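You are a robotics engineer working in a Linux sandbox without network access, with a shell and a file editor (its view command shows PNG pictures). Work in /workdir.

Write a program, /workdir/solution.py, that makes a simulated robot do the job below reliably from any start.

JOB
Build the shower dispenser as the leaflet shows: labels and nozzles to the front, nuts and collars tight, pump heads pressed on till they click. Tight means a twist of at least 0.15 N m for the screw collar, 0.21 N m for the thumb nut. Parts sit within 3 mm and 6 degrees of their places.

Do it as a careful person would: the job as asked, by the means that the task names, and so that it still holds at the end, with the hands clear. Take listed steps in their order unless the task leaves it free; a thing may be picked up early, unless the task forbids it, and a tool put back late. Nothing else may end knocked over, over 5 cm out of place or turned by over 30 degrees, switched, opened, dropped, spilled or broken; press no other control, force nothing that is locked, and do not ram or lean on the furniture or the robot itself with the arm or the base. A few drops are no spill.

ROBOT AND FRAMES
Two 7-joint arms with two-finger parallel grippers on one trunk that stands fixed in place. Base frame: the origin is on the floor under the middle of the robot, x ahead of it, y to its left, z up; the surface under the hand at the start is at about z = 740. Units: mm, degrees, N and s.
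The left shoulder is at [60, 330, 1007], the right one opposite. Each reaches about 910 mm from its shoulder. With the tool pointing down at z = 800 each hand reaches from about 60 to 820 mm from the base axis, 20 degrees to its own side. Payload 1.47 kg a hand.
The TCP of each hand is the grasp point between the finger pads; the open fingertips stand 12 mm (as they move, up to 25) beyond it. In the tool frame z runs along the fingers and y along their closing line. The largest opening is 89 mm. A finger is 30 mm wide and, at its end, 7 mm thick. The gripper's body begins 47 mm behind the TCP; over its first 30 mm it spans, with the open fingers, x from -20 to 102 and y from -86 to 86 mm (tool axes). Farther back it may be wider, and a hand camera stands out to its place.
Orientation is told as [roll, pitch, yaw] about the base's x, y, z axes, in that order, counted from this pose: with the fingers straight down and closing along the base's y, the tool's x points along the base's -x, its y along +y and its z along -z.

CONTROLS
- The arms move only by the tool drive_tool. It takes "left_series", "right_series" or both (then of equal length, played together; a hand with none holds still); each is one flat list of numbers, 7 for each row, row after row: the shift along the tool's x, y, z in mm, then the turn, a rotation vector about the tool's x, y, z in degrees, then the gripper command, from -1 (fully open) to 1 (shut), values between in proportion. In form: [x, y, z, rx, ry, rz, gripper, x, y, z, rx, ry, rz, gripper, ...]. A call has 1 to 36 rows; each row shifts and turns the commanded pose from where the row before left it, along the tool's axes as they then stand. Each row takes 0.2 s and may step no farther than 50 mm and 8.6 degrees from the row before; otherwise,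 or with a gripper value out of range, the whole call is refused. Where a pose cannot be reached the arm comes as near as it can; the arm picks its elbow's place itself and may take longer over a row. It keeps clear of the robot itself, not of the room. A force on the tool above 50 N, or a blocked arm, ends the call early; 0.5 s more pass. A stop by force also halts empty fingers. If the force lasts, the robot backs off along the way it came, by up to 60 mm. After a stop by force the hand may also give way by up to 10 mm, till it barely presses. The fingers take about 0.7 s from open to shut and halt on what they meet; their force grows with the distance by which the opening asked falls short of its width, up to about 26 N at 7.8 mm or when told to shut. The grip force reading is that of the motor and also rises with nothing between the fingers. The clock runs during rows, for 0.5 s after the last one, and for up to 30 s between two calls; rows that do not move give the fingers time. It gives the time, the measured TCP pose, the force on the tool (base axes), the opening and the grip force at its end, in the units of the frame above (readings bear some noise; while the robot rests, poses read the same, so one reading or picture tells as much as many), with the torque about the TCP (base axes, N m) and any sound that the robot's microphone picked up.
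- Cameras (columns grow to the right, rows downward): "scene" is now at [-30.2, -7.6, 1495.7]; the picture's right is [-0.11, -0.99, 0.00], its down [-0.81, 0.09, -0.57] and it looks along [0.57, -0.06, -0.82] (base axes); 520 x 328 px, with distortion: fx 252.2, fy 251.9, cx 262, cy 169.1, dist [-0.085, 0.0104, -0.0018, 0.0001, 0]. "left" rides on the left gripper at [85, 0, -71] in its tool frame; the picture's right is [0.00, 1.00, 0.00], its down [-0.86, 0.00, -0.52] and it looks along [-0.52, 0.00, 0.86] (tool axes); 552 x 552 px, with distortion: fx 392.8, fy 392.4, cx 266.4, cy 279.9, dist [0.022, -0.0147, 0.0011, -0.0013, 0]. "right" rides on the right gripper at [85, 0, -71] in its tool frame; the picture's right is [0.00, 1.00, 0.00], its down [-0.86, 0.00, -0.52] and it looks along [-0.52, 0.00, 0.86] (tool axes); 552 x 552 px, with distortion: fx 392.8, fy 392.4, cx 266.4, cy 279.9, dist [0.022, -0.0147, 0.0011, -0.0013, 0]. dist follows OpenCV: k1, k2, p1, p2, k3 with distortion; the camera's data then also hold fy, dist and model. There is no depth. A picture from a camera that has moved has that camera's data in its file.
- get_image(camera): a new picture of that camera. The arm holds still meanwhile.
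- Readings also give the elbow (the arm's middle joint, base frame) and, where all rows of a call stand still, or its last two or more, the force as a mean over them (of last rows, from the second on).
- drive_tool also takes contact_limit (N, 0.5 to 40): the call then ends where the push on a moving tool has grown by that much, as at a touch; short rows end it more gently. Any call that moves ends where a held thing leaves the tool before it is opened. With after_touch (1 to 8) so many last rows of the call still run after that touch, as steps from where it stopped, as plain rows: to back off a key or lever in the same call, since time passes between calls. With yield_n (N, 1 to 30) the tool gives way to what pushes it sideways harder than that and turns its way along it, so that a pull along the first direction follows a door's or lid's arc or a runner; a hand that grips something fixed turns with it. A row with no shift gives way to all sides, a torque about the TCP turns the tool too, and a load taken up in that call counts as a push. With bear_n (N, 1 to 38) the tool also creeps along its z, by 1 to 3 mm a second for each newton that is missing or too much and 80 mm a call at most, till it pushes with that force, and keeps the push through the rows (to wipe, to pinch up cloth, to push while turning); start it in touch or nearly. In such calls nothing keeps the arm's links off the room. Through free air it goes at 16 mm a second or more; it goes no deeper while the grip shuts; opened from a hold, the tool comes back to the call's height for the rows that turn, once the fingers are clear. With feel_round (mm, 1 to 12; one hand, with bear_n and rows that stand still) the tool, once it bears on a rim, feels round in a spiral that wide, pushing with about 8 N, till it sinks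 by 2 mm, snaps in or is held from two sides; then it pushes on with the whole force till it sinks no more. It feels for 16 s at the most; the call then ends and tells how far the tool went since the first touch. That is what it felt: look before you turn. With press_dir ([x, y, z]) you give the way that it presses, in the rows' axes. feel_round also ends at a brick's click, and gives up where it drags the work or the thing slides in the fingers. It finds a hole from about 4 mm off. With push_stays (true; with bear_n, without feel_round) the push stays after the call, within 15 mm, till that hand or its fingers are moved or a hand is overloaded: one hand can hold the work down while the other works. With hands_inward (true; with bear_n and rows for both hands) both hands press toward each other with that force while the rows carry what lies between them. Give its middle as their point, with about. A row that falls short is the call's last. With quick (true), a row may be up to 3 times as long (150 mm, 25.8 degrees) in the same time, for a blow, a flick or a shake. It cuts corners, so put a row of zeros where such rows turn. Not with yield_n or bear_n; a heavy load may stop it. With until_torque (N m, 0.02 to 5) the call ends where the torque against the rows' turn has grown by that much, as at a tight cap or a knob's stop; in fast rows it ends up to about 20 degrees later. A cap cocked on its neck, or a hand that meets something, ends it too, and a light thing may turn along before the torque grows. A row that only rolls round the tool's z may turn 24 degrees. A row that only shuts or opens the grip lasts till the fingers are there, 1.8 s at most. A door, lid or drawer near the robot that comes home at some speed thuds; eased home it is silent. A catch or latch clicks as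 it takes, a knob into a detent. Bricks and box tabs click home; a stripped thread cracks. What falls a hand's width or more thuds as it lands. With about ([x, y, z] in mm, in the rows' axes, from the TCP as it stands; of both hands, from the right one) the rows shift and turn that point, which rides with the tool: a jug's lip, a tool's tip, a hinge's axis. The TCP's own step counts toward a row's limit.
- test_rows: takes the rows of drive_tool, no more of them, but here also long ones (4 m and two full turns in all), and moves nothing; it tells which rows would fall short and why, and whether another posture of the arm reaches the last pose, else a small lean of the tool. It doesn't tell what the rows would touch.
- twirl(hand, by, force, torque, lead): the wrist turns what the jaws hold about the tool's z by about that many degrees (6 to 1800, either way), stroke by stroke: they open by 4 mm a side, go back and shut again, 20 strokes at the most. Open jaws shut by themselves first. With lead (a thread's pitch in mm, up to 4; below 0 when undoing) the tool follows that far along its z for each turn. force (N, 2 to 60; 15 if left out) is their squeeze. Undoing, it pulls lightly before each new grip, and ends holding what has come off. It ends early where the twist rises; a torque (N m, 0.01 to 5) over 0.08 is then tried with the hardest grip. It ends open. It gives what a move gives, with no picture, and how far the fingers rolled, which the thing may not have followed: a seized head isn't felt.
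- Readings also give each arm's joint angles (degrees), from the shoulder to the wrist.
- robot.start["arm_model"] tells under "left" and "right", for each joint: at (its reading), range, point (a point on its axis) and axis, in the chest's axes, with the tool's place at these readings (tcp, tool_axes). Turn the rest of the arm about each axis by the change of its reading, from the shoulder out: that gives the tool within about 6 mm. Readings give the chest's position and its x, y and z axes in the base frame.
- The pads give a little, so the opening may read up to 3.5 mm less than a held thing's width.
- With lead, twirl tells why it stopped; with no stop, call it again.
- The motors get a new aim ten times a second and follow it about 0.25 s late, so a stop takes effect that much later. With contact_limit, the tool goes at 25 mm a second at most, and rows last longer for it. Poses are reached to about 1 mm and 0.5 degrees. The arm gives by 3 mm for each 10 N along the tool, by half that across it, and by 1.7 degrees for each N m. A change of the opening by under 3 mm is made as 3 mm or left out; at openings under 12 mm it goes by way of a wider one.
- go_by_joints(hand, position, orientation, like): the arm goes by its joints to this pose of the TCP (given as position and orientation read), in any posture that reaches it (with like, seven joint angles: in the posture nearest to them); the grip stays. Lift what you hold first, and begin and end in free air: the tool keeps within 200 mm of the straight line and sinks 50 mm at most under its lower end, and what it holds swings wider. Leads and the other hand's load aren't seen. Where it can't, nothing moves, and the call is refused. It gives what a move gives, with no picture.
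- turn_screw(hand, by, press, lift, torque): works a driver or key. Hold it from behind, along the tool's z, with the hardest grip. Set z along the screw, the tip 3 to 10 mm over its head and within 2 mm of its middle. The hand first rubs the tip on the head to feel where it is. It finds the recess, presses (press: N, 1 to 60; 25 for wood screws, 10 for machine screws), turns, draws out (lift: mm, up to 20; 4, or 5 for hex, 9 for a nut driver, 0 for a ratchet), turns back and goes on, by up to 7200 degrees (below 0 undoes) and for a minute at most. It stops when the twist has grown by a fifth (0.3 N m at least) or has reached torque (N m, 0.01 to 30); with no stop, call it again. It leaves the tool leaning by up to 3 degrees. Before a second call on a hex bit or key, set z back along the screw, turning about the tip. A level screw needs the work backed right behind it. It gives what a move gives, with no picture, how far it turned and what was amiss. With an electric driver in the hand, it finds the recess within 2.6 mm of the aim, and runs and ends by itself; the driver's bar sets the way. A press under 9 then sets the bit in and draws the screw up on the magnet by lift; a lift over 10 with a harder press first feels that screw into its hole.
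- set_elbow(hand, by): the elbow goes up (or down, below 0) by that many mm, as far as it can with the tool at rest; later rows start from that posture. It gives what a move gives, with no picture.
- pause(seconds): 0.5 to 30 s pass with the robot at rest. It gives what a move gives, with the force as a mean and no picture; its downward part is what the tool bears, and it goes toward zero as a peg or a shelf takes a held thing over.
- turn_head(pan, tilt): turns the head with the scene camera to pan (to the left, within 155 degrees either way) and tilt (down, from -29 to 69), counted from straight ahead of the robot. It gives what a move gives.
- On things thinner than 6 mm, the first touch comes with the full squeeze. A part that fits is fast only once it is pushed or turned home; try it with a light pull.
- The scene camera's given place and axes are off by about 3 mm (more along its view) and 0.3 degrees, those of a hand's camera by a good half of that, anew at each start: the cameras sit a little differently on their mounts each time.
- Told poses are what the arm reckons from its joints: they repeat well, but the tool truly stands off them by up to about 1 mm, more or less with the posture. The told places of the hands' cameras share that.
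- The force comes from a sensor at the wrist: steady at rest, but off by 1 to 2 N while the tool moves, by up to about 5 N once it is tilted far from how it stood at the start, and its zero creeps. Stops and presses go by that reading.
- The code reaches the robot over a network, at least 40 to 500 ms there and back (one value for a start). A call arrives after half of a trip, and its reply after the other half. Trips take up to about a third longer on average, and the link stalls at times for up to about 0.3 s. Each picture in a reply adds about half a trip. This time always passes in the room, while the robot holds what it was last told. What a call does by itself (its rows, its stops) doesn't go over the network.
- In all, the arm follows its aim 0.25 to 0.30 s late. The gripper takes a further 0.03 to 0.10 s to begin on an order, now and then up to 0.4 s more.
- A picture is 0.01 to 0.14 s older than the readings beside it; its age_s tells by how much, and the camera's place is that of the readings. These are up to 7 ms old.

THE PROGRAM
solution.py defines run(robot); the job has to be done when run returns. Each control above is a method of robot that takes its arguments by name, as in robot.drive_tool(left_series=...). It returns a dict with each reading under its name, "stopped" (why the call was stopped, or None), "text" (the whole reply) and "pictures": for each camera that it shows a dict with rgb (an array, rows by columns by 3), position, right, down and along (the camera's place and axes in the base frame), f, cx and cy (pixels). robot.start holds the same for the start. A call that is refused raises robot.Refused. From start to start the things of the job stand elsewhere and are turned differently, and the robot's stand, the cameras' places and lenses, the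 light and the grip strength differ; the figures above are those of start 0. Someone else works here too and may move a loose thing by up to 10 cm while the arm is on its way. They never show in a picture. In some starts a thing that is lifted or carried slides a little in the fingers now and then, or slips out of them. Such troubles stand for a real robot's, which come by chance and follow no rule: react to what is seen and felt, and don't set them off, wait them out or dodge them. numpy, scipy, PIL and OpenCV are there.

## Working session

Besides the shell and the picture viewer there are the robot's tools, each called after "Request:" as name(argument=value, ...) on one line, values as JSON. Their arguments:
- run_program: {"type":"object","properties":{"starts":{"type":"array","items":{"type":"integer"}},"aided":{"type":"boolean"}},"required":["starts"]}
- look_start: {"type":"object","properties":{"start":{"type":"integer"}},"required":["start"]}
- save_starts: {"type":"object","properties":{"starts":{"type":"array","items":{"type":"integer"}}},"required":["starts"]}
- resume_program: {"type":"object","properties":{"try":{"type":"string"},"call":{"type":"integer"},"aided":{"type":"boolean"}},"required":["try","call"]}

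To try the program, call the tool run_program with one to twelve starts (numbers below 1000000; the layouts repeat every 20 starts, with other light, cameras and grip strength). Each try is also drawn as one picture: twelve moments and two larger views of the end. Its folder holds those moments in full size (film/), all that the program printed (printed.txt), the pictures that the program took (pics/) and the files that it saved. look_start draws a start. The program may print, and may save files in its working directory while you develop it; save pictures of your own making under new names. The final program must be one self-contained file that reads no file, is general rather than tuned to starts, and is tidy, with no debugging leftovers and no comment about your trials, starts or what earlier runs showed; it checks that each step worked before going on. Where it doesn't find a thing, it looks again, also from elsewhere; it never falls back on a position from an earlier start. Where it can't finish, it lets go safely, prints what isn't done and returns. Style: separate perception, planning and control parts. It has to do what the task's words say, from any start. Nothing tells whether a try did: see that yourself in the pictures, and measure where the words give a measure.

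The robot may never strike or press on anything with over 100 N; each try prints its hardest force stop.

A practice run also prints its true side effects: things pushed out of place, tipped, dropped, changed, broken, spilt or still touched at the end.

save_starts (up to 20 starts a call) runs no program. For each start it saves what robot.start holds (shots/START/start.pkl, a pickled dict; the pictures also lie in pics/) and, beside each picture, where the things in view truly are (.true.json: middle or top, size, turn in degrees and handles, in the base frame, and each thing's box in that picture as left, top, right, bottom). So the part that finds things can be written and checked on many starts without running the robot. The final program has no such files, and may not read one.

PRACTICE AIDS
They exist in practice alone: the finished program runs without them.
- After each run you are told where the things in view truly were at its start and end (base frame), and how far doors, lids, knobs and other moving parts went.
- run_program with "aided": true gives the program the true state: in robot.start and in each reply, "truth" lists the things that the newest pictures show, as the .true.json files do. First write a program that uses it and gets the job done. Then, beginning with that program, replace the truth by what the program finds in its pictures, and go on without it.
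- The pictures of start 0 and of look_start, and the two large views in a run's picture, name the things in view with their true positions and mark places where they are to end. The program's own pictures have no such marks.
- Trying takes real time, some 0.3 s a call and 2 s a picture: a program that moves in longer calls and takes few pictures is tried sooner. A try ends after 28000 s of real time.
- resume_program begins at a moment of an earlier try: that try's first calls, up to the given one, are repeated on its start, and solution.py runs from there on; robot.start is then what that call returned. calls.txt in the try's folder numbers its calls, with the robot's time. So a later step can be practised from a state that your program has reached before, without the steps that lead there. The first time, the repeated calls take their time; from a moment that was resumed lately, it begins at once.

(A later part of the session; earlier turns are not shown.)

View /workdir/v/a.png

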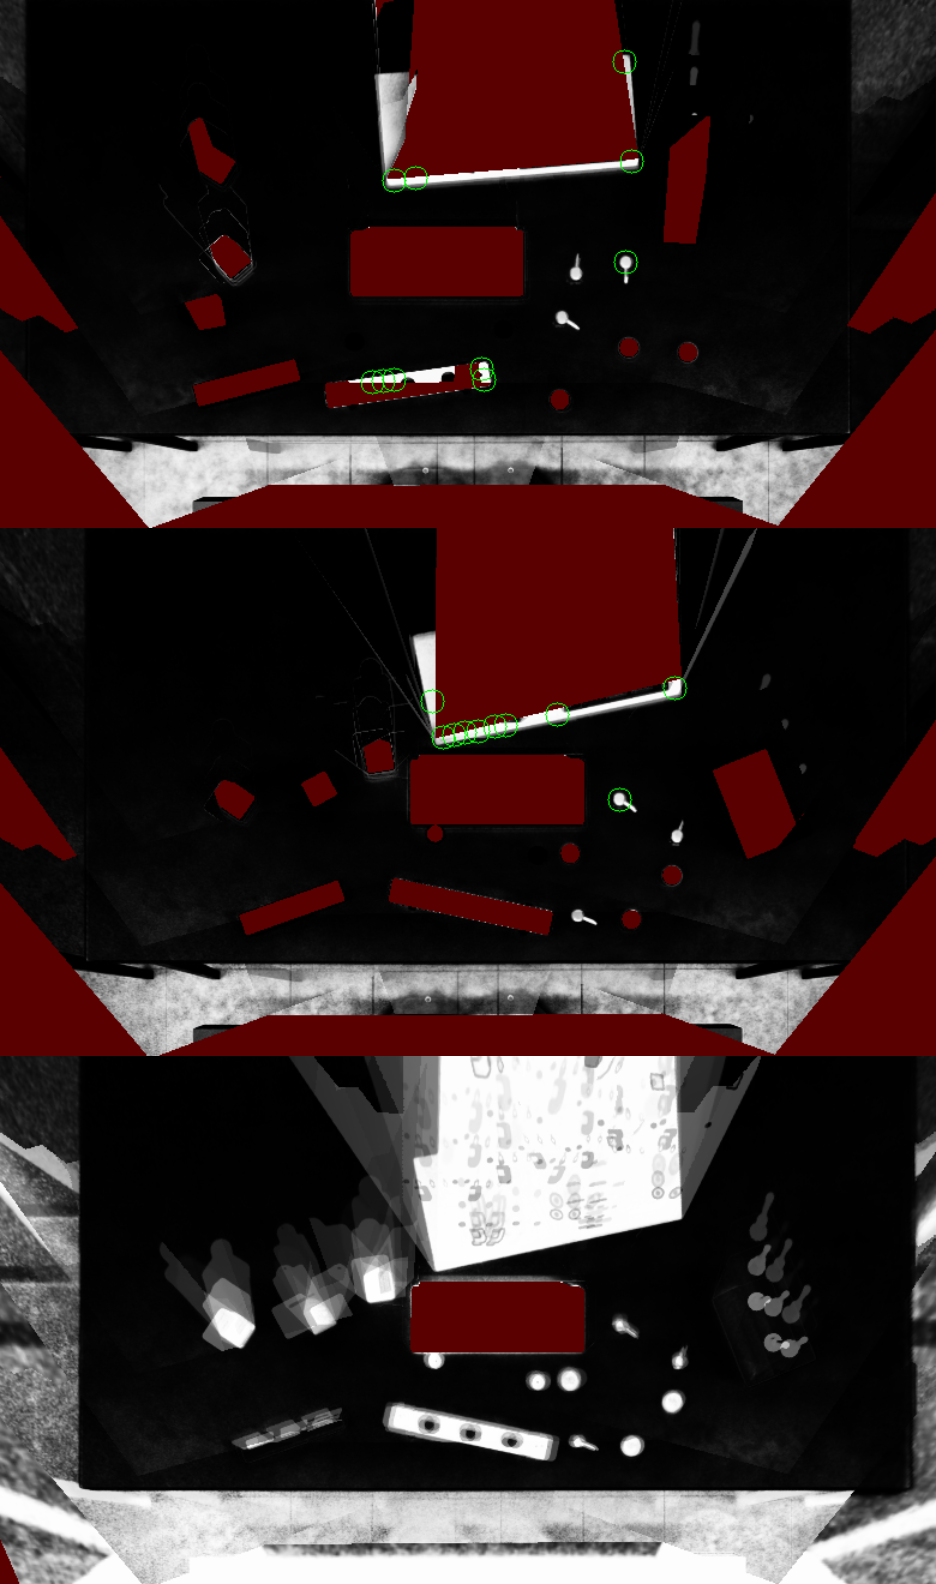

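```bash
cd /workdir; ls; ls src dev; wc -l src/*.py; cat src/a_geometry.py
```

```text
dev
pics
runs
shots
solution.py
src
start0
v
dev:
col.pkl
core0.py
e1.py
e2.py
e3.py
e4.py
e5.py
e6.py
e7.py
found.pkl
geo.py
h.py
lg.py
lib0.py
mkset.py
mont.py
p1.py
p2.py
p3.py
rec.py
s1.py
set.pkl
t.py
t2.py
t3.py
tri.py
vm.py

src:
a_geometry.py
b_models.py
c_perception.py
  204 src/a_geometry.py
  146 src/b_models.py
  350 src/c_perception.py
  700 total
"""Builds the shower dispenser of the leaflet with two arms and their hand cameras.

The parts of this file: geometry, the models of the things and of the hand, perception, planning,
control, and the job itself. Lengths are in mm, angles in degrees, poses are 4x4 frames.
"""
import itertools
from dataclasses import dataclass, field

import cv2
import numpy as np
from numpy.linalg import inv, norm
from scipy.spatial import ConvexHull
from scipy.spatial.transform import Rotation

TABLE = 740.0
SIDE = {"left": 1, "right": -1}


class Trouble(Exception):
    """A step did not go as it should."""


# ======================================================================================
# Geometry
# ======================================================================================

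def frame(position=(0, 0, 0), turn=(0, 0, 0)):
    """The pose at a position, turned by a rotation vector."""
    pose = np.eye(4)
    pose[:3, :3] = Rotation.from_rotvec(turn, degrees=True).as_matrix()
    pose[:3, 3] = position
    return pose


def tool_frame(position, roll=0.0, pitch=0.0, yaw=0.0):
    """The tool's pose, counted as the robot counts it."""
    pose = frame(position)
    turned = Rotation.from_euler("xyz", (roll, pitch, yaw), degrees=True).as_matrix()
    pose[:3, :3] = turned @ np.diag([-1.0, 1.0, -1.0])
    return pose


def apply(pose, points):
    return np.asarray(points, float) @ pose[:3, :3].T + pose[:3, 3]


def raised(pose, by):
    return frame((0, 0, by)) @ pose


def turn_of(pose):
    return Rotation.from_matrix(pose[:3, :3]).as_rotvec(degrees=True)


def heading(vector):
    return float(np.degrees(np.arctan2(vector[1], vector[0])))


def wrapped(angle, period=360.0):
    return (angle + period / 2) % period - period / 2


def unit(vectors):
    return vectors / (norm(vectors, axis=-1, keepdims=True) + 1e-12)


def gap_between(a, b):
    """The distance and the angle between two poses."""
    return norm(a[:3, 3] - b[:3, 3]), norm(turn_of(inv(a) @ b))


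def line(start, end, outward, polarity=0, step=2.0):
    """Rows of (point, tangent, outward, polarity) along an edge. Polarity 1: brighter outward."""
    start, end = np.array(start, float), np.array(end, float)
    count = max(2, int(norm(end - start) / step))
    along = (np.arange(count)[:, None] + 0.5) / count
    rest = np.tile([*unit(end - start), *outward, polarity], (count, 1))
    return np.c_[start + along * (end - start), rest]


def ring(radius, centre, polarity=0, count=20):
    """Edge rows round a level circle."""
    angle = np.arange(count) * 2 * np.pi / count
    out = np.c_[np.cos(angle), np.sin(angle), np.zeros(count)]
    return np.c_[out * radius + centre, np.cross((0, 0, 1), out), out, np.full(count, polarity)]


class Hull:
    """A convex body, given by its corners."""

    def __init__(self, corners):
        self.corners = np.array(corners, float)
        self.planes = np.unique(ConvexHull(self.corners).equations.round(4), axis=0)
        self.low, self.high = self.corners.min(0), self.corners.max(0)

    def distance(self, points):
        """How far the points are outside the body (never too much); below zero inside."""
        return (points @ self.planes[:, :3].T + self.planes[:, 3]).max(1)

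    def hides(self, eye, points, margin):
        """Which of the points the body, grown by the margin, hides from the eye."""
        start = self.planes[:, :3] @ eye + self.planes[:, 3] - margin
        slope = (points - eye) @ self.planes[:, :3].T
        crossing = -start / np.where(np.abs(slope) < 1e-9, 1e-9, slope)
        enters = np.where(slope <= -1e-9, crossing, 0).max(1)
        leaves = np.where(slope > -1e-9, crossing, 1).min(1)
        return np.maximum(enters, 0) < np.minimum(leaves, 1)


class Solid(Hull):
    """A rounded rectangle (or a circle) drawn upward through levels of (inset, z)."""

    def __init__(self, half, radius, levels, tone, at=None, creases=(), step=2.5):
        self.radius, self.tone, self.creases, self.step = radius, tone, creases, step
        self.levels = np.array(levels, float)
        self.at = np.eye(4) if at is None else at
        self.inner = np.array([half[0] - radius, half[1] - radius, 0.0])
        self.core, self.out = self.outline(step)
        core, out = self.outline(max(radius / 3, 3.0), corners_only=True)
        rims = [core + (radius - inset) * out + (0, 0, z) for inset, z in self.levels]
        super().__init__(apply(self.at, np.vstack(rims)))
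        self.skin, self.normals = self.surface()

    def outline(self, step, corners_only=False):
        """Points of the inner rectangle and the directions out to the outline, in order."""
        core, out = [], []
        count = int(np.clip(np.pi / 2 * self.radius / step, 3, 10))
        signs = np.array([(1, 1, 0), (-1, 1, 0), (-1, -1, 0), (1, -1, 0), (1, 1, 0)])
        for k in range(4):
            corner, onward = signs[k] * self.inner, (signs[k + 1] - signs[k]) * self.inner
            angles = (k + np.arange(count + 1) / count) * np.pi / 2
            directions = np.c_[np.cos(angles), np.sin(angles), 0 * angles]
            core += [corner] * count
            out += list(directions[:-1])
            if norm(onward) > 0:
                pieces = 1 if corners_only else int(np.ceil(norm(onward) / step))
                core += [corner + onward * i / pieces for i in range(pieces)]
                out += [directions[-1]] * pieces
        return np.array(core), np.array(out)

    def face_normals(self, out):
        """The normals of the bottom, of each band and of the top, for each outline point."""
        bands = [unit(out * dz + (0, 0, inset)) for inset, dz in np.diff(self.levels, axis=0)]
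        return [np.tile((0, 0, -1.0), (len(out), 1)), *bands, np.tile((0, 0, 1.0), (len(out), 1))]

    def surface(self):
        """Points all over the surface, with their normals."""
        step = max(self.step, 3.5)
        core, out = self.outline(step)
        faces, points, normals = self.face_normals(out), [], []
        for low, high, normal in zip(self.levels, self.levels[1:], faces[1:]):
            for inset, z in np.linspace(low, high, int(np.ceil((high[1] - low[1]) / step)) + 1):
                points.append(core + (self.radius - inset) * out + (0, 0, z))
                normals.append(normal)
        for (inset, z), normal in ((self.levels[0], faces[0]), (self.levels[-1], faces[-1])):
            spans = [np.linspace(-h, h, int(2 * h / step) + 3) for h in self.inner[:2] + self.radius - inset]
            grid = np.array(list(itertools.product(*spans, [z])))
            grid = grid[norm(np.maximum(np.abs(grid) - self.inner, 0)[:, :2], axis=1) < self.radius - inset - 0.5]
            points.append(grid)
            normals.append(np.tile(normal[0], (len(grid), 1)))
        return apply(self.at, np.vstack(points)), np.vstack(normals) @ self.at[:3, :3].T

    def edges(self, eye):
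        """Edge rows of the silhouette, and of the sharp rims, as the eye sees them."""
        eye = apply(inv(self.at), eye)
        faces, rows = self.face_normals(self.out), [np.zeros((0, 10))]
        tangent = np.cross((0, 0, 1), self.out)
        rims = [self.core + (self.radius - inset) * self.out + (0, 0, z) for inset, z in self.levels]
        for k, rim in enumerate(rims):
            below, above = [((eye - rim) * faces[j]).sum(1) > 0 for j in (k, k + 1)]
            shown = (below | above) if k in self.creases else (below != above)
            rows.append(np.c_[rim, tangent, faces[k] + faces[k + 1], np.zeros(len(rim))][shown])
            if k + 1 == len(rims) or self.levels[k + 1, 1] - self.levels[k, 1] < 3:
                continue
            facing = ((eye - rim) * faces[k + 1]).sum(1)
            for i in np.flatnonzero((facing > 0) != (np.roll(facing, 1) > 0)):
                share = facing[i] / (facing[i] - facing[i - 1])
                out = unit(self.out[i] + share * (self.out[i - 1] - self.out[i]))
                core = self.core[i] + share * (self.core[i - 1] - self.core[i])
                ends = [core + (self.radius - inset) * out + (0, 0, z) for inset, z in self.levels[k:k + 2]]
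                rows.append(line(*ends, out, step=self.step))
        return moved_edges(self.at, np.vstack(rows))


def moved_edges(pose, rows):
    turn = pose[:3, :3].T
    return np.c_[apply(pose, rows[:, :3]), rows[:, 3:6] @ turn, rows[:, 6:9] @ turn, rows[:, 9]]


def cylinder(radius, low, high, tone, bevel=(0, 0), **options):
    levels = [(bevel[0], low), (0, low + bevel[0]), (0, high - bevel[1]), (bevel[1], high)]
    levels = [level for i, level in enumerate(levels) if i == 0 or level != levels[i - 1]]
    options.setdefault("step", 1.5)
    return Solid((radius, radius), radius, levels, tone, **options)


def block(x, y, z, tone, radius=1.0, **options):
    """A box with rounded upright edges, given by its spans."""
    at = options.pop("at", np.eye(4)) @ frame((np.mean(x), np.mean(y), 0))
    return Solid((np.ptp(x) / 2, np.ptp(y) / 2), radius, [(0, z[0]), (0, z[1])], tone, at, **options)


def box(x, y, z):
    return Hull(list(itertools.product(x, y, z)))
```

```bash
cd /workdir; cat src/b_models.py
```

```text
# ======================================================================================
# Models of the things and of the hand
# ======================================================================================
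# A thing's frame has its origin under its middle, z up and -x to its front, as it stands in the
# dispenser. The base's frame has its origin on the table under the middle pocket.

@dataclass
class Kind:
    name: str
    solids: list
    marks: list = field(default_factory=list)  # (edge rows, normal) of holes and labels on faces
    period: float = 360.0                      # it looks the same after this turn; 0: round

    def __post_init__(self):
        self.skin = np.vstack([solid.skin for solid in self.solids])
        self.flesh = np.vstack([solid.skin - solid.normals * min(3, (solid.high - solid.low).min() / 2)
                                for solid in self.solids])[::2]
        self.tone = self.solids[0].tone
        self.centre = (self.skin.min(0) + self.skin.max(0)) / 2
        self.radius = norm(self.skin - self.centre, axis=1).max()


@dataclass(eq=False)
class Thing:
    kind: Kind
    pose: np.ndarray

    @property
    def centre(self):
        return apply(self.pose, self.kind.centre)


@dataclass
class Rest:
    """A way for a thing to rest on the table."""
    pose: np.ndarray    # relative to the table
    heights: tuple      # where level cuts show it best
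    turns: float        # the range of headings to try


UP, DOWN, FRONT = (0, 0, 1), (0, 0, -1), (-1, 0, 0)
COLOURS = {"orange": 68.0, "green": 0.0, "blue": -68.0}   # each product's y on the base
POSTS = (122.0, -122.0)
SLOT_X = -48.0


def base_kind():
    solids = [block((-66.3, 42), (-144, 144), (0, 22), "dark", 5, step=5),
              block((37.5, 41), (-133.5, 133.5), (22, 68), "other", step=5)]
    edges = []
    for y in POSTS:
        solids += [cylinder(7, 22, 106.5, "other", at=frame((0, y, 0)), step=3),
                   cylinder(3, 106.5, 126, "other", at=frame((0, y, 0)))]
        edges.append(ring(3.9, (-49.5, np.sign(y) * 129, 22.8), -1, 12))
    for y in COLOURS.values():
        edges += [line((-50.5, y - 20, 22), (-50.5, y + 20, 22), (-1, 0, 0), 1, 3),
                  line((-45.5, y - 20, 21.3), (-45.5, y + 20, 21.3), (1, 0, 0), 1, 3)]
        for side in (-1, 1):
            edges += [line((-49.5, y + side * 21.75, 22), (-46.5, y + side * 21.75, 22), (0, side, 0), 1, 1),
                      line((-18, y + side * 23.8, 21.5), (18, y + side * 23.8, 21.5), (0, side, 0), 1, 4)]
    return Kind("base", solids, [(np.vstack(edges), UP)])


def bottle_kind(colour):
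    body = Solid((23, 23), 4, [(1, 0), (0, 1), (0, 96.5), (3.5, 100)], colour, step=3)
    neck = cylinder(12, 100, 122, colour, (0, 0.7), step=2)
    return Kind(colour + " bottle", [body, neck], [(ring(6.6, (0, 0, 122), 1), UP)], 90)


def bar_kind():
    holes = [ring(13.5, (0, y, 5), 0, 28) for y in COLOURS.values()] + [ring(3.8, (0, y, 5), 0, 12) for y in POSTS]
    return Kind("locking bar", [block((-20, 20), (-137, 137), (0, 5), "pale", 5, step=4)],
                [(np.vstack(holes), UP)], 180)


def head_kind():
    nozzle = frame((0, 0, 13.5), (0, -90, 0))
    spout = nozzle @ frame((0, 0, 27), (0, -40, 0))
    solids = [cylinder(10.9, 0, 19, "pale", (0.5, 1.7), creases=(3,)),
              cylinder(3.3, 11, 28, "pale", at=nozzle), cylinder(3.0, 0, 7, "pale", at=spout)]
    return Kind("pump head", solids, [(ring(4.2, (0, 0, 0), 1, 12), DOWN)])


def leaflet_kind():
    board = block((0, 3), (-210, 210), (0, 302), "paper", at=frame(turn=(0, 30, 0)), step=8)
    return Kind("leaflet", [board, block((6, 186), (-210, 210), (0, 2), "other", step=14)])


BASE, BAR, HEAD, LEAFLET = base_kind(), bar_kind(), head_kind(), leaflet_kind()
BOTTLES = {colour: bottle_kind(colour) for colour in COLOURS}
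TAGS = {colour: Kind(colour + " tag", [block((-2, 2), (-21, 21), (0, 40), colour, 0.4, step=2)])
        for colour in COLOURS}
NUT = Kind("thumb nut", [cylinder(13.8, 4, 14, "brass", (0.3, 0.3)), cylinder(7, 0, 4, "brass")],
           [(ring(3.3, (0, 0, 14), 1, 12), UP)], 0)
COLLAR = Kind("screw collar", [cylinder(16.3, 0, 16, "dark", (0.3, 0.7))], [(ring(7.6, (0, 0, 16)), UP)], 0)
INSERT = Kind("pump insert", [cylinder(11.5, 92, 94, "pale"), cylinder(7, 94, 108, "pale", (0, 1)),
                              cylinder(4, 108, 128, "pale", (0, 0.7)), cylinder(6, 62, 92, "pale"),
                              cylinder(2.5, 0, 62, "pale")], period=0)
STAND = Kind("stand of the inserts", [block((-27, 27), (-79, 79), (0, 103), "wood", 2, step=5)], period=180)
RACK = Kind("rack of the tags", [block((-18, 18), (-87, 87), (0, 19), "wood", 2, step=4)], period=180)
REST = Kind("rest of the bar", [block((-25, 25), (y - 5, y + 5), (0, 11.5), "wood", step=3) for y in (-96.5, 96.5)]
            + [block((-6, 6), (-91, 91), (0, 3), "wood", step=3)], period=180)

CAMERA_MOUNT = np.array([[0, -0.856357, -0.516384, 85], [1, 0, 0, 0], [0, -0.516384, 0.856357, -70], [0, 0, 0, 1]])
WIDEST = 88.9


def tip_reach(opening):
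    """How far the fingertips stand beyond the TCP: they swing on links."""
    return np.sqrt(55 ** 2 - (35.465 - (WIDEST - opening) / 2) ** 2) - 30.14


def finger_hulls(opening):
    """The pads and links of both fingers, in the tool's frame."""
    tip, y = tip_reach(opening), opening / 2
    knuckle_y = np.interp(opening, (0, 26, 44, 89), (53, 66, 73, 88))
    knuckle_z = -np.interp(opening, (0, 26, 44, 89), (37, 43, 48, 67))
    link = [(y + 1, tip - 38), (y + 14, tip - 30), (y + 22, tip - 38), (knuckle_y, knuckle_z),
            (knuckle_y - 8, knuckle_z - 14), (8, -50), (40, -80)]
    hulls = []
    for side in (1, -1):
        hulls += [box((-15, 15), (side * y, side * (y + 7.4)), (tip - 10, tip)),
                  box((-15, 15), (side * y, side * (y + 13)), (tip - 39, tip - 9)),
                  Hull([(x, side * ly, lz) for x in (-11, 11) for ly, lz in link])]
    return hulls


BODY_HULLS = [Hull([(x, y, z) for y in (-54, 54) for x, z in
                    ((-22, -46), (32, -46), (-38, -90), (38, -90), (-42, -160), (42, -160))]),
              box((-58, -30), (-18, 18), (-120, -80)),
              box((70, 113), (-18, 18), (-100, -62)),
              box((30, 113), (-14, 14), (-165, -95)),
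              box((-50, 50), (-50, 50), (-300, -160))]


def finger_edges():
    """The outline of the fully open fingers, as the hand's camera sees it."""
    y, tip = WIDEST / 2, 11.9
    rows = np.vstack([line((-14.6, y, -14), (-14.6, y, 8), (-1, 0, 0), 1, 1),
                      line((-10, y, tip), (10, y, tip), (0, 0, 1), 1, 1),
                      line((15, y + 3, tip), (15, y + 6, tip), (0, 0, 1), 1, 0.5),
                      line((15.42, y + 7.34, 1), (15.42, y + 7.34, 9), (0, 1, 0), 1, 1),
                      line((15.42, y + 8.19, -16), (15.42, y + 8.19, -6), (0, 1, 0), 1, 1)])
    return np.vstack([rows, rows * [1, -1, 1, 1, -1, 1, 1, -1, 1, 1]])
```

```bash
cd /workdir; cat src/c_perception.py
```

```text
# ======================================================================================
# Perception
# ======================================================================================

# Each tone's mean and spread of log red/green, log blue/green and log green, relative to the table.
TONES = {"table": ((0.0, -0.01, -0.1), (0.03, 0.04, 0.3)),
         "pale": ((-0.06, 0.13, 0.05), (0.035, 0.05, 0.3)),
         "dark": ((-0.06, 0.13, -1.0), (0.04, 0.06, 0.35)),
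         "wood": ((0.17, -0.25, -0.35), (0.045, 0.08, 0.3)),
         "brass": ((0.18, -0.85, -0.45), (0.06, 0.22, 0.35)),
         "orange": ((0.40, -0.68, -0.55), (0.07, 0.2, 0.35)),
         "green": ((-0.38, -0.21, -0.55), (0.12, 0.08, 0.35)),
         "blue": ((-0.34, 0.47, -0.65), (0.11, 0.12, 0.35))}


class View:
    """One picture, its camera's pose, and what of the robot's own hand is in the way."""

    def __init__(self, picture, pose=None):
        if pose is None:
            pose = frame(picture["position"])
            axes = np.array([picture["right"], picture["down"], picture["along"]]).T
            pose[:3, :3] = Rotation.from_matrix(axes).as_matrix()
        self.pose, self.eye = pose, pose[:3, 3]
        self.focal = np.array([picture["f"], picture.get("fy", picture["f"])])
        self.middle = np.array([picture["cx"], picture["cy"]])
        self.dist = np.array(picture.get("dist", np.zeros(5)), float)
        self.rgb = np.asarray(picture["rgb"])[..., :3]
        self.smooth = cv2.GaussianBlur(self.rgb.astype(np.float32), (0, 0), 0.7)
        self.tones = {}
        self.open = np.zeros(self.rgb.shape[:2], np.uint8)
        self.open[3:-3, 3:-3] = 1

    def mask_fingers(self, tool, opening):
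        for hull in finger_hulls(opening):
            pixels = self.project(apply(tool, hull.corners)).astype(np.int32)
            cv2.fillConvexPoly(self.open, cv2.convexHull(pixels), 0)
        self.open = cv2.erode(self.open, np.ones((5, 5), np.uint8))

    def project(self, points):
        local = (np.asarray(points) - self.eye) @ self.pose[:3, :3]
        depth = np.maximum(local[..., 2], 1.0)
        x, y = local[..., 0] / depth, local[..., 1] / depth
        k1, k2, p1, p2, k3 = self.dist
        r2 = np.minimum(x * x + y * y, 2.0)
        gain = 1 + r2 * (k1 + r2 * (k2 + r2 * k3))
        near = (x * x + y * y < 2.0)
        bent = [x * gain + near * (2 * p1 * x * y + p2 * (r2 + 2 * x * x)),
                y * gain + near * (p1 * (r2 + 2 * y * y) + 2 * p2 * x * y)]
        return np.clip(np.stack(bent, -1) * self.focal + self.middle, -1e4, 1e4)

    @staticmethod
    def sample(image, pixels, how=cv2.INTER_LINEAR):
        """The image at pixels of any shape."""
        flat = pixels.reshape(-1, 2).astype(np.float32)
        padded = np.vstack([flat, np.zeros((256 - len(flat) % 256, 2), np.float32)])
        values = cv2.remap(image, padded.reshape(-1, 256, 2), None, how)
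        return values.reshape(-1, *image.shape[2:])[:len(flat)].reshape(*pixels.shape[:-1], *image.shape[2:])

    def shows(self, points, others=(), pixels=None):
        """Which points are in the picture and hidden by none of the other things."""
        pixels = self.project(points) if pixels is None else pixels
        seen = self.sample(self.open, pixels, cv2.INTER_NEAREST) > 0
        index = np.flatnonzero(seen)
        u, v = pixels[index].T
        if not len(index):
            return seen
        middle = points[index].mean(0)
        spread, way = norm(points[index] - middle, axis=1).max(), middle - self.eye
        for other in others:
            nearest = self.eye + way * np.clip((other.centre - self.eye) @ way / (way @ way), 0, 1)
            if norm(other.centre - nearest) > other.kind.radius + spread:
                continue
            back = inv(other.pose)
            for solid in other.kind.solids:
                outline = self.project(apply(other.pose, solid.corners))
                (left, top), (right, bottom) = outline.min(0) - 8, outline.max(0) + 8
                near = index[(u > left) & (u < right) & (v > top) & (v < bottom)]
                if len(near):
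                    lifted = points[near] + 3 * unit(self.eye - points[near])
                    seen[near] &= ~solid.hides(apply(back, self.eye), apply(back, lifted), 0.8)
        return seen

    def table_pixels(self):
        """The colours of the picture where it most likely shows the bare table."""
        grid = np.array(list(itertools.product(np.arange(330.0, 700, 8), np.arange(-500.0, 500, 8), [TABLE])))
        return self.sample(self.smooth, self.project(grid[self.shows(grid)]))

    def classify(self, table_colour):
        """Works out, for each pixel, how likely each tone is."""
        logs = np.log((self.smooth + 6) / (np.float32(table_colour) + 6))
        colour = np.dstack([logs[..., 0] - logs[..., 1], logs[..., 2] - logs[..., 1], logs[..., 1]])
        odds = {}
        for tone, (mean, spread) in TONES.items():
            away = (((colour - np.float32(mean)) / np.float32(spread)) ** 2).sum(2)
            odds[tone] = (1 + away / 8) ** -5.5 / np.float32(np.prod(spread) ** 0.5)
        total = sum(odds.values())
        odds["paper"] = total - odds["table"] - odds["wood"]
        self.tones = {tone: np.uint8(np.clip(255 * value / total, 0, 255)) for tone, value in odds.items()}


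def visible_edges(thing, view, others):
    """The edge rows of a thing, in its own frame, that the view should show."""
    eye, solids = apply(inv(thing.pose), view.eye), thing.kind.solids
    groups = [(solid.edges(eye), solid) for solid in solids]
    groups += [(rows[unit(eye - rows[:, :3]) @ normal > 0.25], None) for rows, normal in thing.kind.marks]
    kept = []
    for rows, owner in groups:
        points = rows[:, :3] + (0 if owner else 3) * unit(eye - rows[:, :3])
        for solid in solids:
            if solid is not owner:
                seen = ~solid.hides(eye, points, 0.1)
                rows, points = rows[seen], points[seen]
        kept.append(rows)
    rows = np.vstack(kept)
    return rows[view.shows(apply(thing.pose, rows[:, :3]), others)] if len(rows) else rows


def find_edges(view, rows, reach):
    """Looks across each edge row for the picture's edge. Gives pixels, normals and strengths."""
    pixels = view.project(rows[:, :3])
    along = unit(view.project(rows[:, :3] + 0.2 * rows[:, 3:6]) - pixels)
    across = np.c_[along[:, 1], -along[:, 0]]
    outward = view.project(rows[:, :3] + 0.2 * rows[:, 6:9]) - pixels
    across *= np.where((across * outward).sum(1) < 0, -1, 1)[:, None]
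    steps = np.arange(-reach - 1, reach + 1.01, 0.5)
    path = pixels[:, None] + steps[None, :, None] * across[:, None]
    profile = sum(view.sample(view.smooth, path + k * along[:, None], cv2.INTER_CUBIC) for k in (-1, 0, 1)) / 3
    change, steps = profile[:, 2:] - profile[:, :-2], steps[1:-1]
    slope = np.where(rows[:, 9:] == 0, norm(change, axis=2) / 1.7, change.mean(2) * rows[:, 9:])
    is_peak = (slope[:, 1:-1] >= slope[:, :-2]) & (slope[:, 1:-1] > slope[:, 2:])
    merit = np.where(is_peak, slope[:, 1:-1] * np.exp(-0.5 * (steps[1:-1] / reach) ** 2), 0)
    best, each = merit.argmax(1) + 1, np.arange(len(rows))
    before, peak, after = (slope[each, best + k] for k in (-1, 0, 1))
    offset = steps[best] + 0.25 * (before - after) / np.minimum(before - 2 * peak + after, -1e-6)
    found = merit.max(1) > 0.8
    return pixels + np.where(found, offset, 0)[:, None] * across, across, np.where(found, peak, 0)


@dataclass
class Fit:
    pose: np.ndarray
    support: float      # the share of the expected edges that the pictures show
    count: int          # how many edge points were looked for


def fit_pose(pose, views, edges_in, spread, reaches, pivot=(0, 0, 0), axes=None):
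    """Shifts and turns a pose, within the spread, till its edges lie on those in the pictures.

    edges_in(pose, view) gives the edge rows. The spread is (x, y, z, rx, ry, rz), along the axes given.
    """
    spread = np.array(spread, float)
    free = np.flatnonzero(spread > 0)
    about = frame(apply(pose, pivot))
    about[:3, :3] = np.eye(3) if axes is None else axes[:3, :3]
    local = inv(about) @ pose

    def posed(values):
        change = np.zeros(6)
        change[free] = values
        return about @ frame(change[:3], change[3:]) @ local

    values, prior = np.zeros(len(free)), np.diag(spread[free] ** -2.0)
    for reach in reaches:
        here = posed(values)
        seen = [(view, edges_in(here, view)) for view in views]
        seen = [(view, rows, *find_edges(view, moved_edges(here, rows), reach)) for view, rows in seen if len(rows)]
        if not seen:
            return Fit(here, 0.0, 0)

        def misses(trial):
            return np.concatenate([((view.project(apply(trial, rows[:, :3])) - pixels) * across).sum(1)
                                   for view, rows, pixels, across, _ in seen])

        miss, strength = misses(here), np.concatenate([item[4] for item in seen])
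        slopes = np.stack([(misses(posed(values + 0.01 * e)) - miss) / 0.01 for e in np.eye(len(free))], 1)
        step = np.zeros(len(free))
        for share in (0.6, 0.4, 0.3, 0.2, 0.2):
            weight = np.minimum(strength / 5, 1) / (1 + ((miss + slopes @ step) / (reach * share)) ** 2) ** 2
            step = -np.linalg.solve((slopes.T * weight) @ slopes + prior, (slopes.T * weight) @ miss + prior @ values)
        values, miss = values + step, miss + slopes @ step
    return Fit(posed(values), float(np.mean((np.abs(miss) < 1.0) & (strength > 2))), len(miss))


def fit_thing(thing, views, others, spread, reaches=(8, 5, 3, 2, 2), axes=None):
    others = [other for other in others if other is not thing]
    views = [view for view in views if view.shows(apply(thing.pose, thing.kind.skin[::11])).any()]
    return fit_pose(thing.pose, views, lambda pose, view: visible_edges(Thing(thing.kind, pose), view, others),
                    spread, reaches, thing.kind.centre, axes)


def camera_mount(picture):
    """Where a hand's camera really sits on its tool, from the open fingers in its picture."""
    rows = finger_edges()
    fit = fit_pose(np.eye(4), [View(picture, CAMERA_MOUNT)], lambda pose, view: rows,
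                   (2, 2, 2, 0.15, 0.15, 0.15), (20, 20, 10, 5, 3, 2))
    return inv(fit.pose) @ CAMERA_MOUNT


def colour_match(thing, views, others):
    """How well the pictures show the thing's tones where its surface should be, from 0 to 1."""
    total = weight = 0.0
    for solid in thing.kind.solids:
        if solid.tone != thing.kind.tone:
            continue
        normals = solid.normals @ thing.pose[:3, :3].T
        points = apply(thing.pose, solid.skin)
        stride = len(points) // 1500 + 1
        points, normals = points[::stride], normals[::stride]
        inner = points + unit(apply(thing.pose, (solid.low + solid.high) / 2) - points)
        for view in views:
            facing = (unit(view.eye - points) * normals).sum(1)
            seen = (facing > 0.3) & view.shows(points, [other for other in others if other is not thing])
            share = facing[seen] * stride / norm(view.eye - thing.centre) ** 2
            total += share @ view.sample(view.tones[solid.tone], view.project(inner[seen])) / 255
            weight += share.sum()
    return total / weight if weight else 0.0


def colour_spill(thing, views, others):
    """How much of the thing's tone the pictures show just outside its outline, from 0 to 1."""
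    values = [np.zeros(1)]
    for view in views:
        rows = visible_edges(Thing(thing.kind, thing.pose), view, [o for o in others if o is not thing])
        rows = moved_edges(thing.pose, rows)
        out = unit(np.cross(rows[:, 3:6], rows[:, :3] - view.eye))
        beside = rows[:, :3] + 4 * out * np.sign((out * rows[:, 6:9]).sum(1))[:, None]
        beyond = beside + 2 * thing.kind.radius * unit(beside - view.eye)
        clear = view.shows(beyond, [thing]) if len(rows) else []
        values.append(view.sample(view.tones[thing.kind.tone], view.project(beside[clear])) / 255)
    return np.concatenate(values).mean()


class Slice:
    """What the pictures show on a level plane: a map for each tone, seen from above."""

    CELL = 2.0

    def __init__(self, views, others, height, area):
        (x0, x1), (y0, y1) = area
        x, y = np.meshgrid(np.arange(x0, x1, self.CELL), np.arange(y0, y1, self.CELL), indexing="ij")
        self.points = np.dstack([x, y, np.full_like(x, TABLE + height)])
        flat, self.looks = self.points.reshape(-1, 3), []
        for view in views:
            pixels = view.project(flat)
            index = np.flatnonzero(view.shows(flat, others, pixels))
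            self.looks.append((view, index, pixels[index], norm(flat[index] - view.eye, axis=1) ** -3.0))

    def tone(self, tone):
        """The tone's likelihood in each cell, and which cells were seen at all."""
        total, weight = np.zeros((2, self.points[..., 0].size))
        for view, index, pixels, share in self.looks:
            total[index] += share * view.sample(view.tones[tone], pixels) / 255
            weight[index] += share
        shape = self.points.shape[:2]
        return np.float32(total / (weight + 1e-15)).reshape(shape), np.float32(weight > 0).reshape(shape)


def stencils(kind, pose, height):
    """The cells inside a resting thing at a height, and those of a band round it."""
    cells = int((kind.radius + 12) / Slice.CELL)
    x, y = np.mgrid[-cells:cells + 1, -cells:cells + 1] * Slice.CELL
    points = apply(inv(pose), np.c_[x.ravel(), y.ravel(), np.full(x.size, height)])
    away = np.min([solid.distance(points) for solid in kind.solids], 0).reshape(x.shape)
    return np.float32(away < 0.3), np.float32((away > 4) & (away < 11))


def likely_poses(kind, rest, levels, count, allowed):
    """The best few poses, by tone alone, of a kind that rests in a given way."""
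    yaws = np.arange(-rest.turns / 2, rest.turns / 2 + 0.1, min(15.0, 600 / kind.radius))
    scores = np.zeros((len(yaws), *levels[0].points.shape[:2]), np.float32)
    for level, height in zip(levels, rest.heights):
        maps = level.tone(kind.tone)
        for sign, shape in zip((1, -1), stencils(kind, rest.pose, height)):
            for score, yaw in zip(scores, yaws):
                turn = cv2.getRotationMatrix2D((len(shape) // 2,) * 2, float(yaw), 1)
                turned = cv2.warpAffine(shape, turn, shape.shape)
                total, cover = (cv2.filter2D(image, -1, turned, borderType=cv2.BORDER_CONSTANT) for image in maps)
                score += sign * total / np.maximum(cover, 0.7 * turned.sum()) / len(levels)
    places = levels[0].points * (1, 1, 0) + (0, 0, TABLE)
    best, which, poses = scores.max(0) * allowed(places), scores.argmax(0), []
    while len(poses) < count and best.max() > 0.15:
        cell = np.unravel_index(best.argmax(), best.shape)
        poses.append(frame(places[cell], (0, 0, yaws[which[cell]])) @ rest.pose)
        best[norm(places - places[cell], axis=2) < 18] = 0
    return poses


def overlaps(thing, other):
    """Whether two things would take up the same room."""
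    if norm(thing.centre - other.centre) > thing.kind.radius + other.kind.radius:
        return False
    points = apply(inv(other.pose) @ thing.pose, thing.kind.flesh)
    return sum((solid.distance(points) < 0).sum() for solid in other.kind.solids) > 3


def judged(thing, views, others, spread):
    """Fits a guessed thing to the pictures. Gives it with its merit, from 0 to 1."""
    reach = 8 if thing.kind.radius < 200 else 20
    fit = fit_thing(thing, views, others, spread, (reach, reach * 0.6, 4, 3, 2, 2))
    thing = Thing(thing.kind, fit.pose)
    colour = colour_match(thing, views, others) * (1 - colour_spill(thing, views, others))
    return fit.support * colour * min(fit.count / 40, 1), thing


def best_of(guesses, count, views, others, spread, enough=0.2):
    """Fits the guessed things, and gives the best ones that the pictures bear out."""
    found = []
    for merit, thing in sorted((judged(guess, views, others, spread) for guess in guesses), key=lambda j: -j[0]):
        if merit > enough and len(found) < count and not any(overlaps(thing, other) for other in others + found):
            found.append(thing)
        thing.merit = merit; DEBUG.append(thing)
    return found


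DEBUG = []


class World:
    """The things on the table, as the pictures have shown them."""

    AREA = ((120, 1000), (-780, 780))

    def __init__(self, views):
        self.things = []
        level = Slice(views, [], 0, self.AREA)
        bare = cv2.morphologyEx(np.uint8(level.tone("table")[0] > 0.75), cv2.MORPH_OPEN, np.ones((15, 15)))
        _, labels, stats, _ = cv2.connectedComponentsWithStats(bare)
        corners = level.points[labels == 1 + stats[1:, cv2.CC_STAT_AREA].argmax()]
        self.table = ConvexHull(corners[:, :2]).equations

    def inside_table(self, points):
        """How far the points are within the table's edges."""
        return -(points[..., :2] @ self.table[:, :2].T + self.table[:, 2]).max(-1)

    def of(self, kind):
        return [thing for thing in self.things if thing.kind is kind]

    def search(self, kind, rests, count, views, area=AREA):
        """Looks for things of a kind on the table, and adds those it finds."""
        guesses = []
        for rest in rests:
            levels = [Slice(views, self.things, height, area) for height in rest.heights]
            poses = likely_poses(kind, rest, levels, count + 3, lambda points: self.inside_table(points) > 0)
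            guesses += [Thing(kind, pose) for pose in poses]
        found = best_of(guesses, count, views, self.things, (6, 6, 1, 0, 0, 8))
        self.things += found
        return found
```

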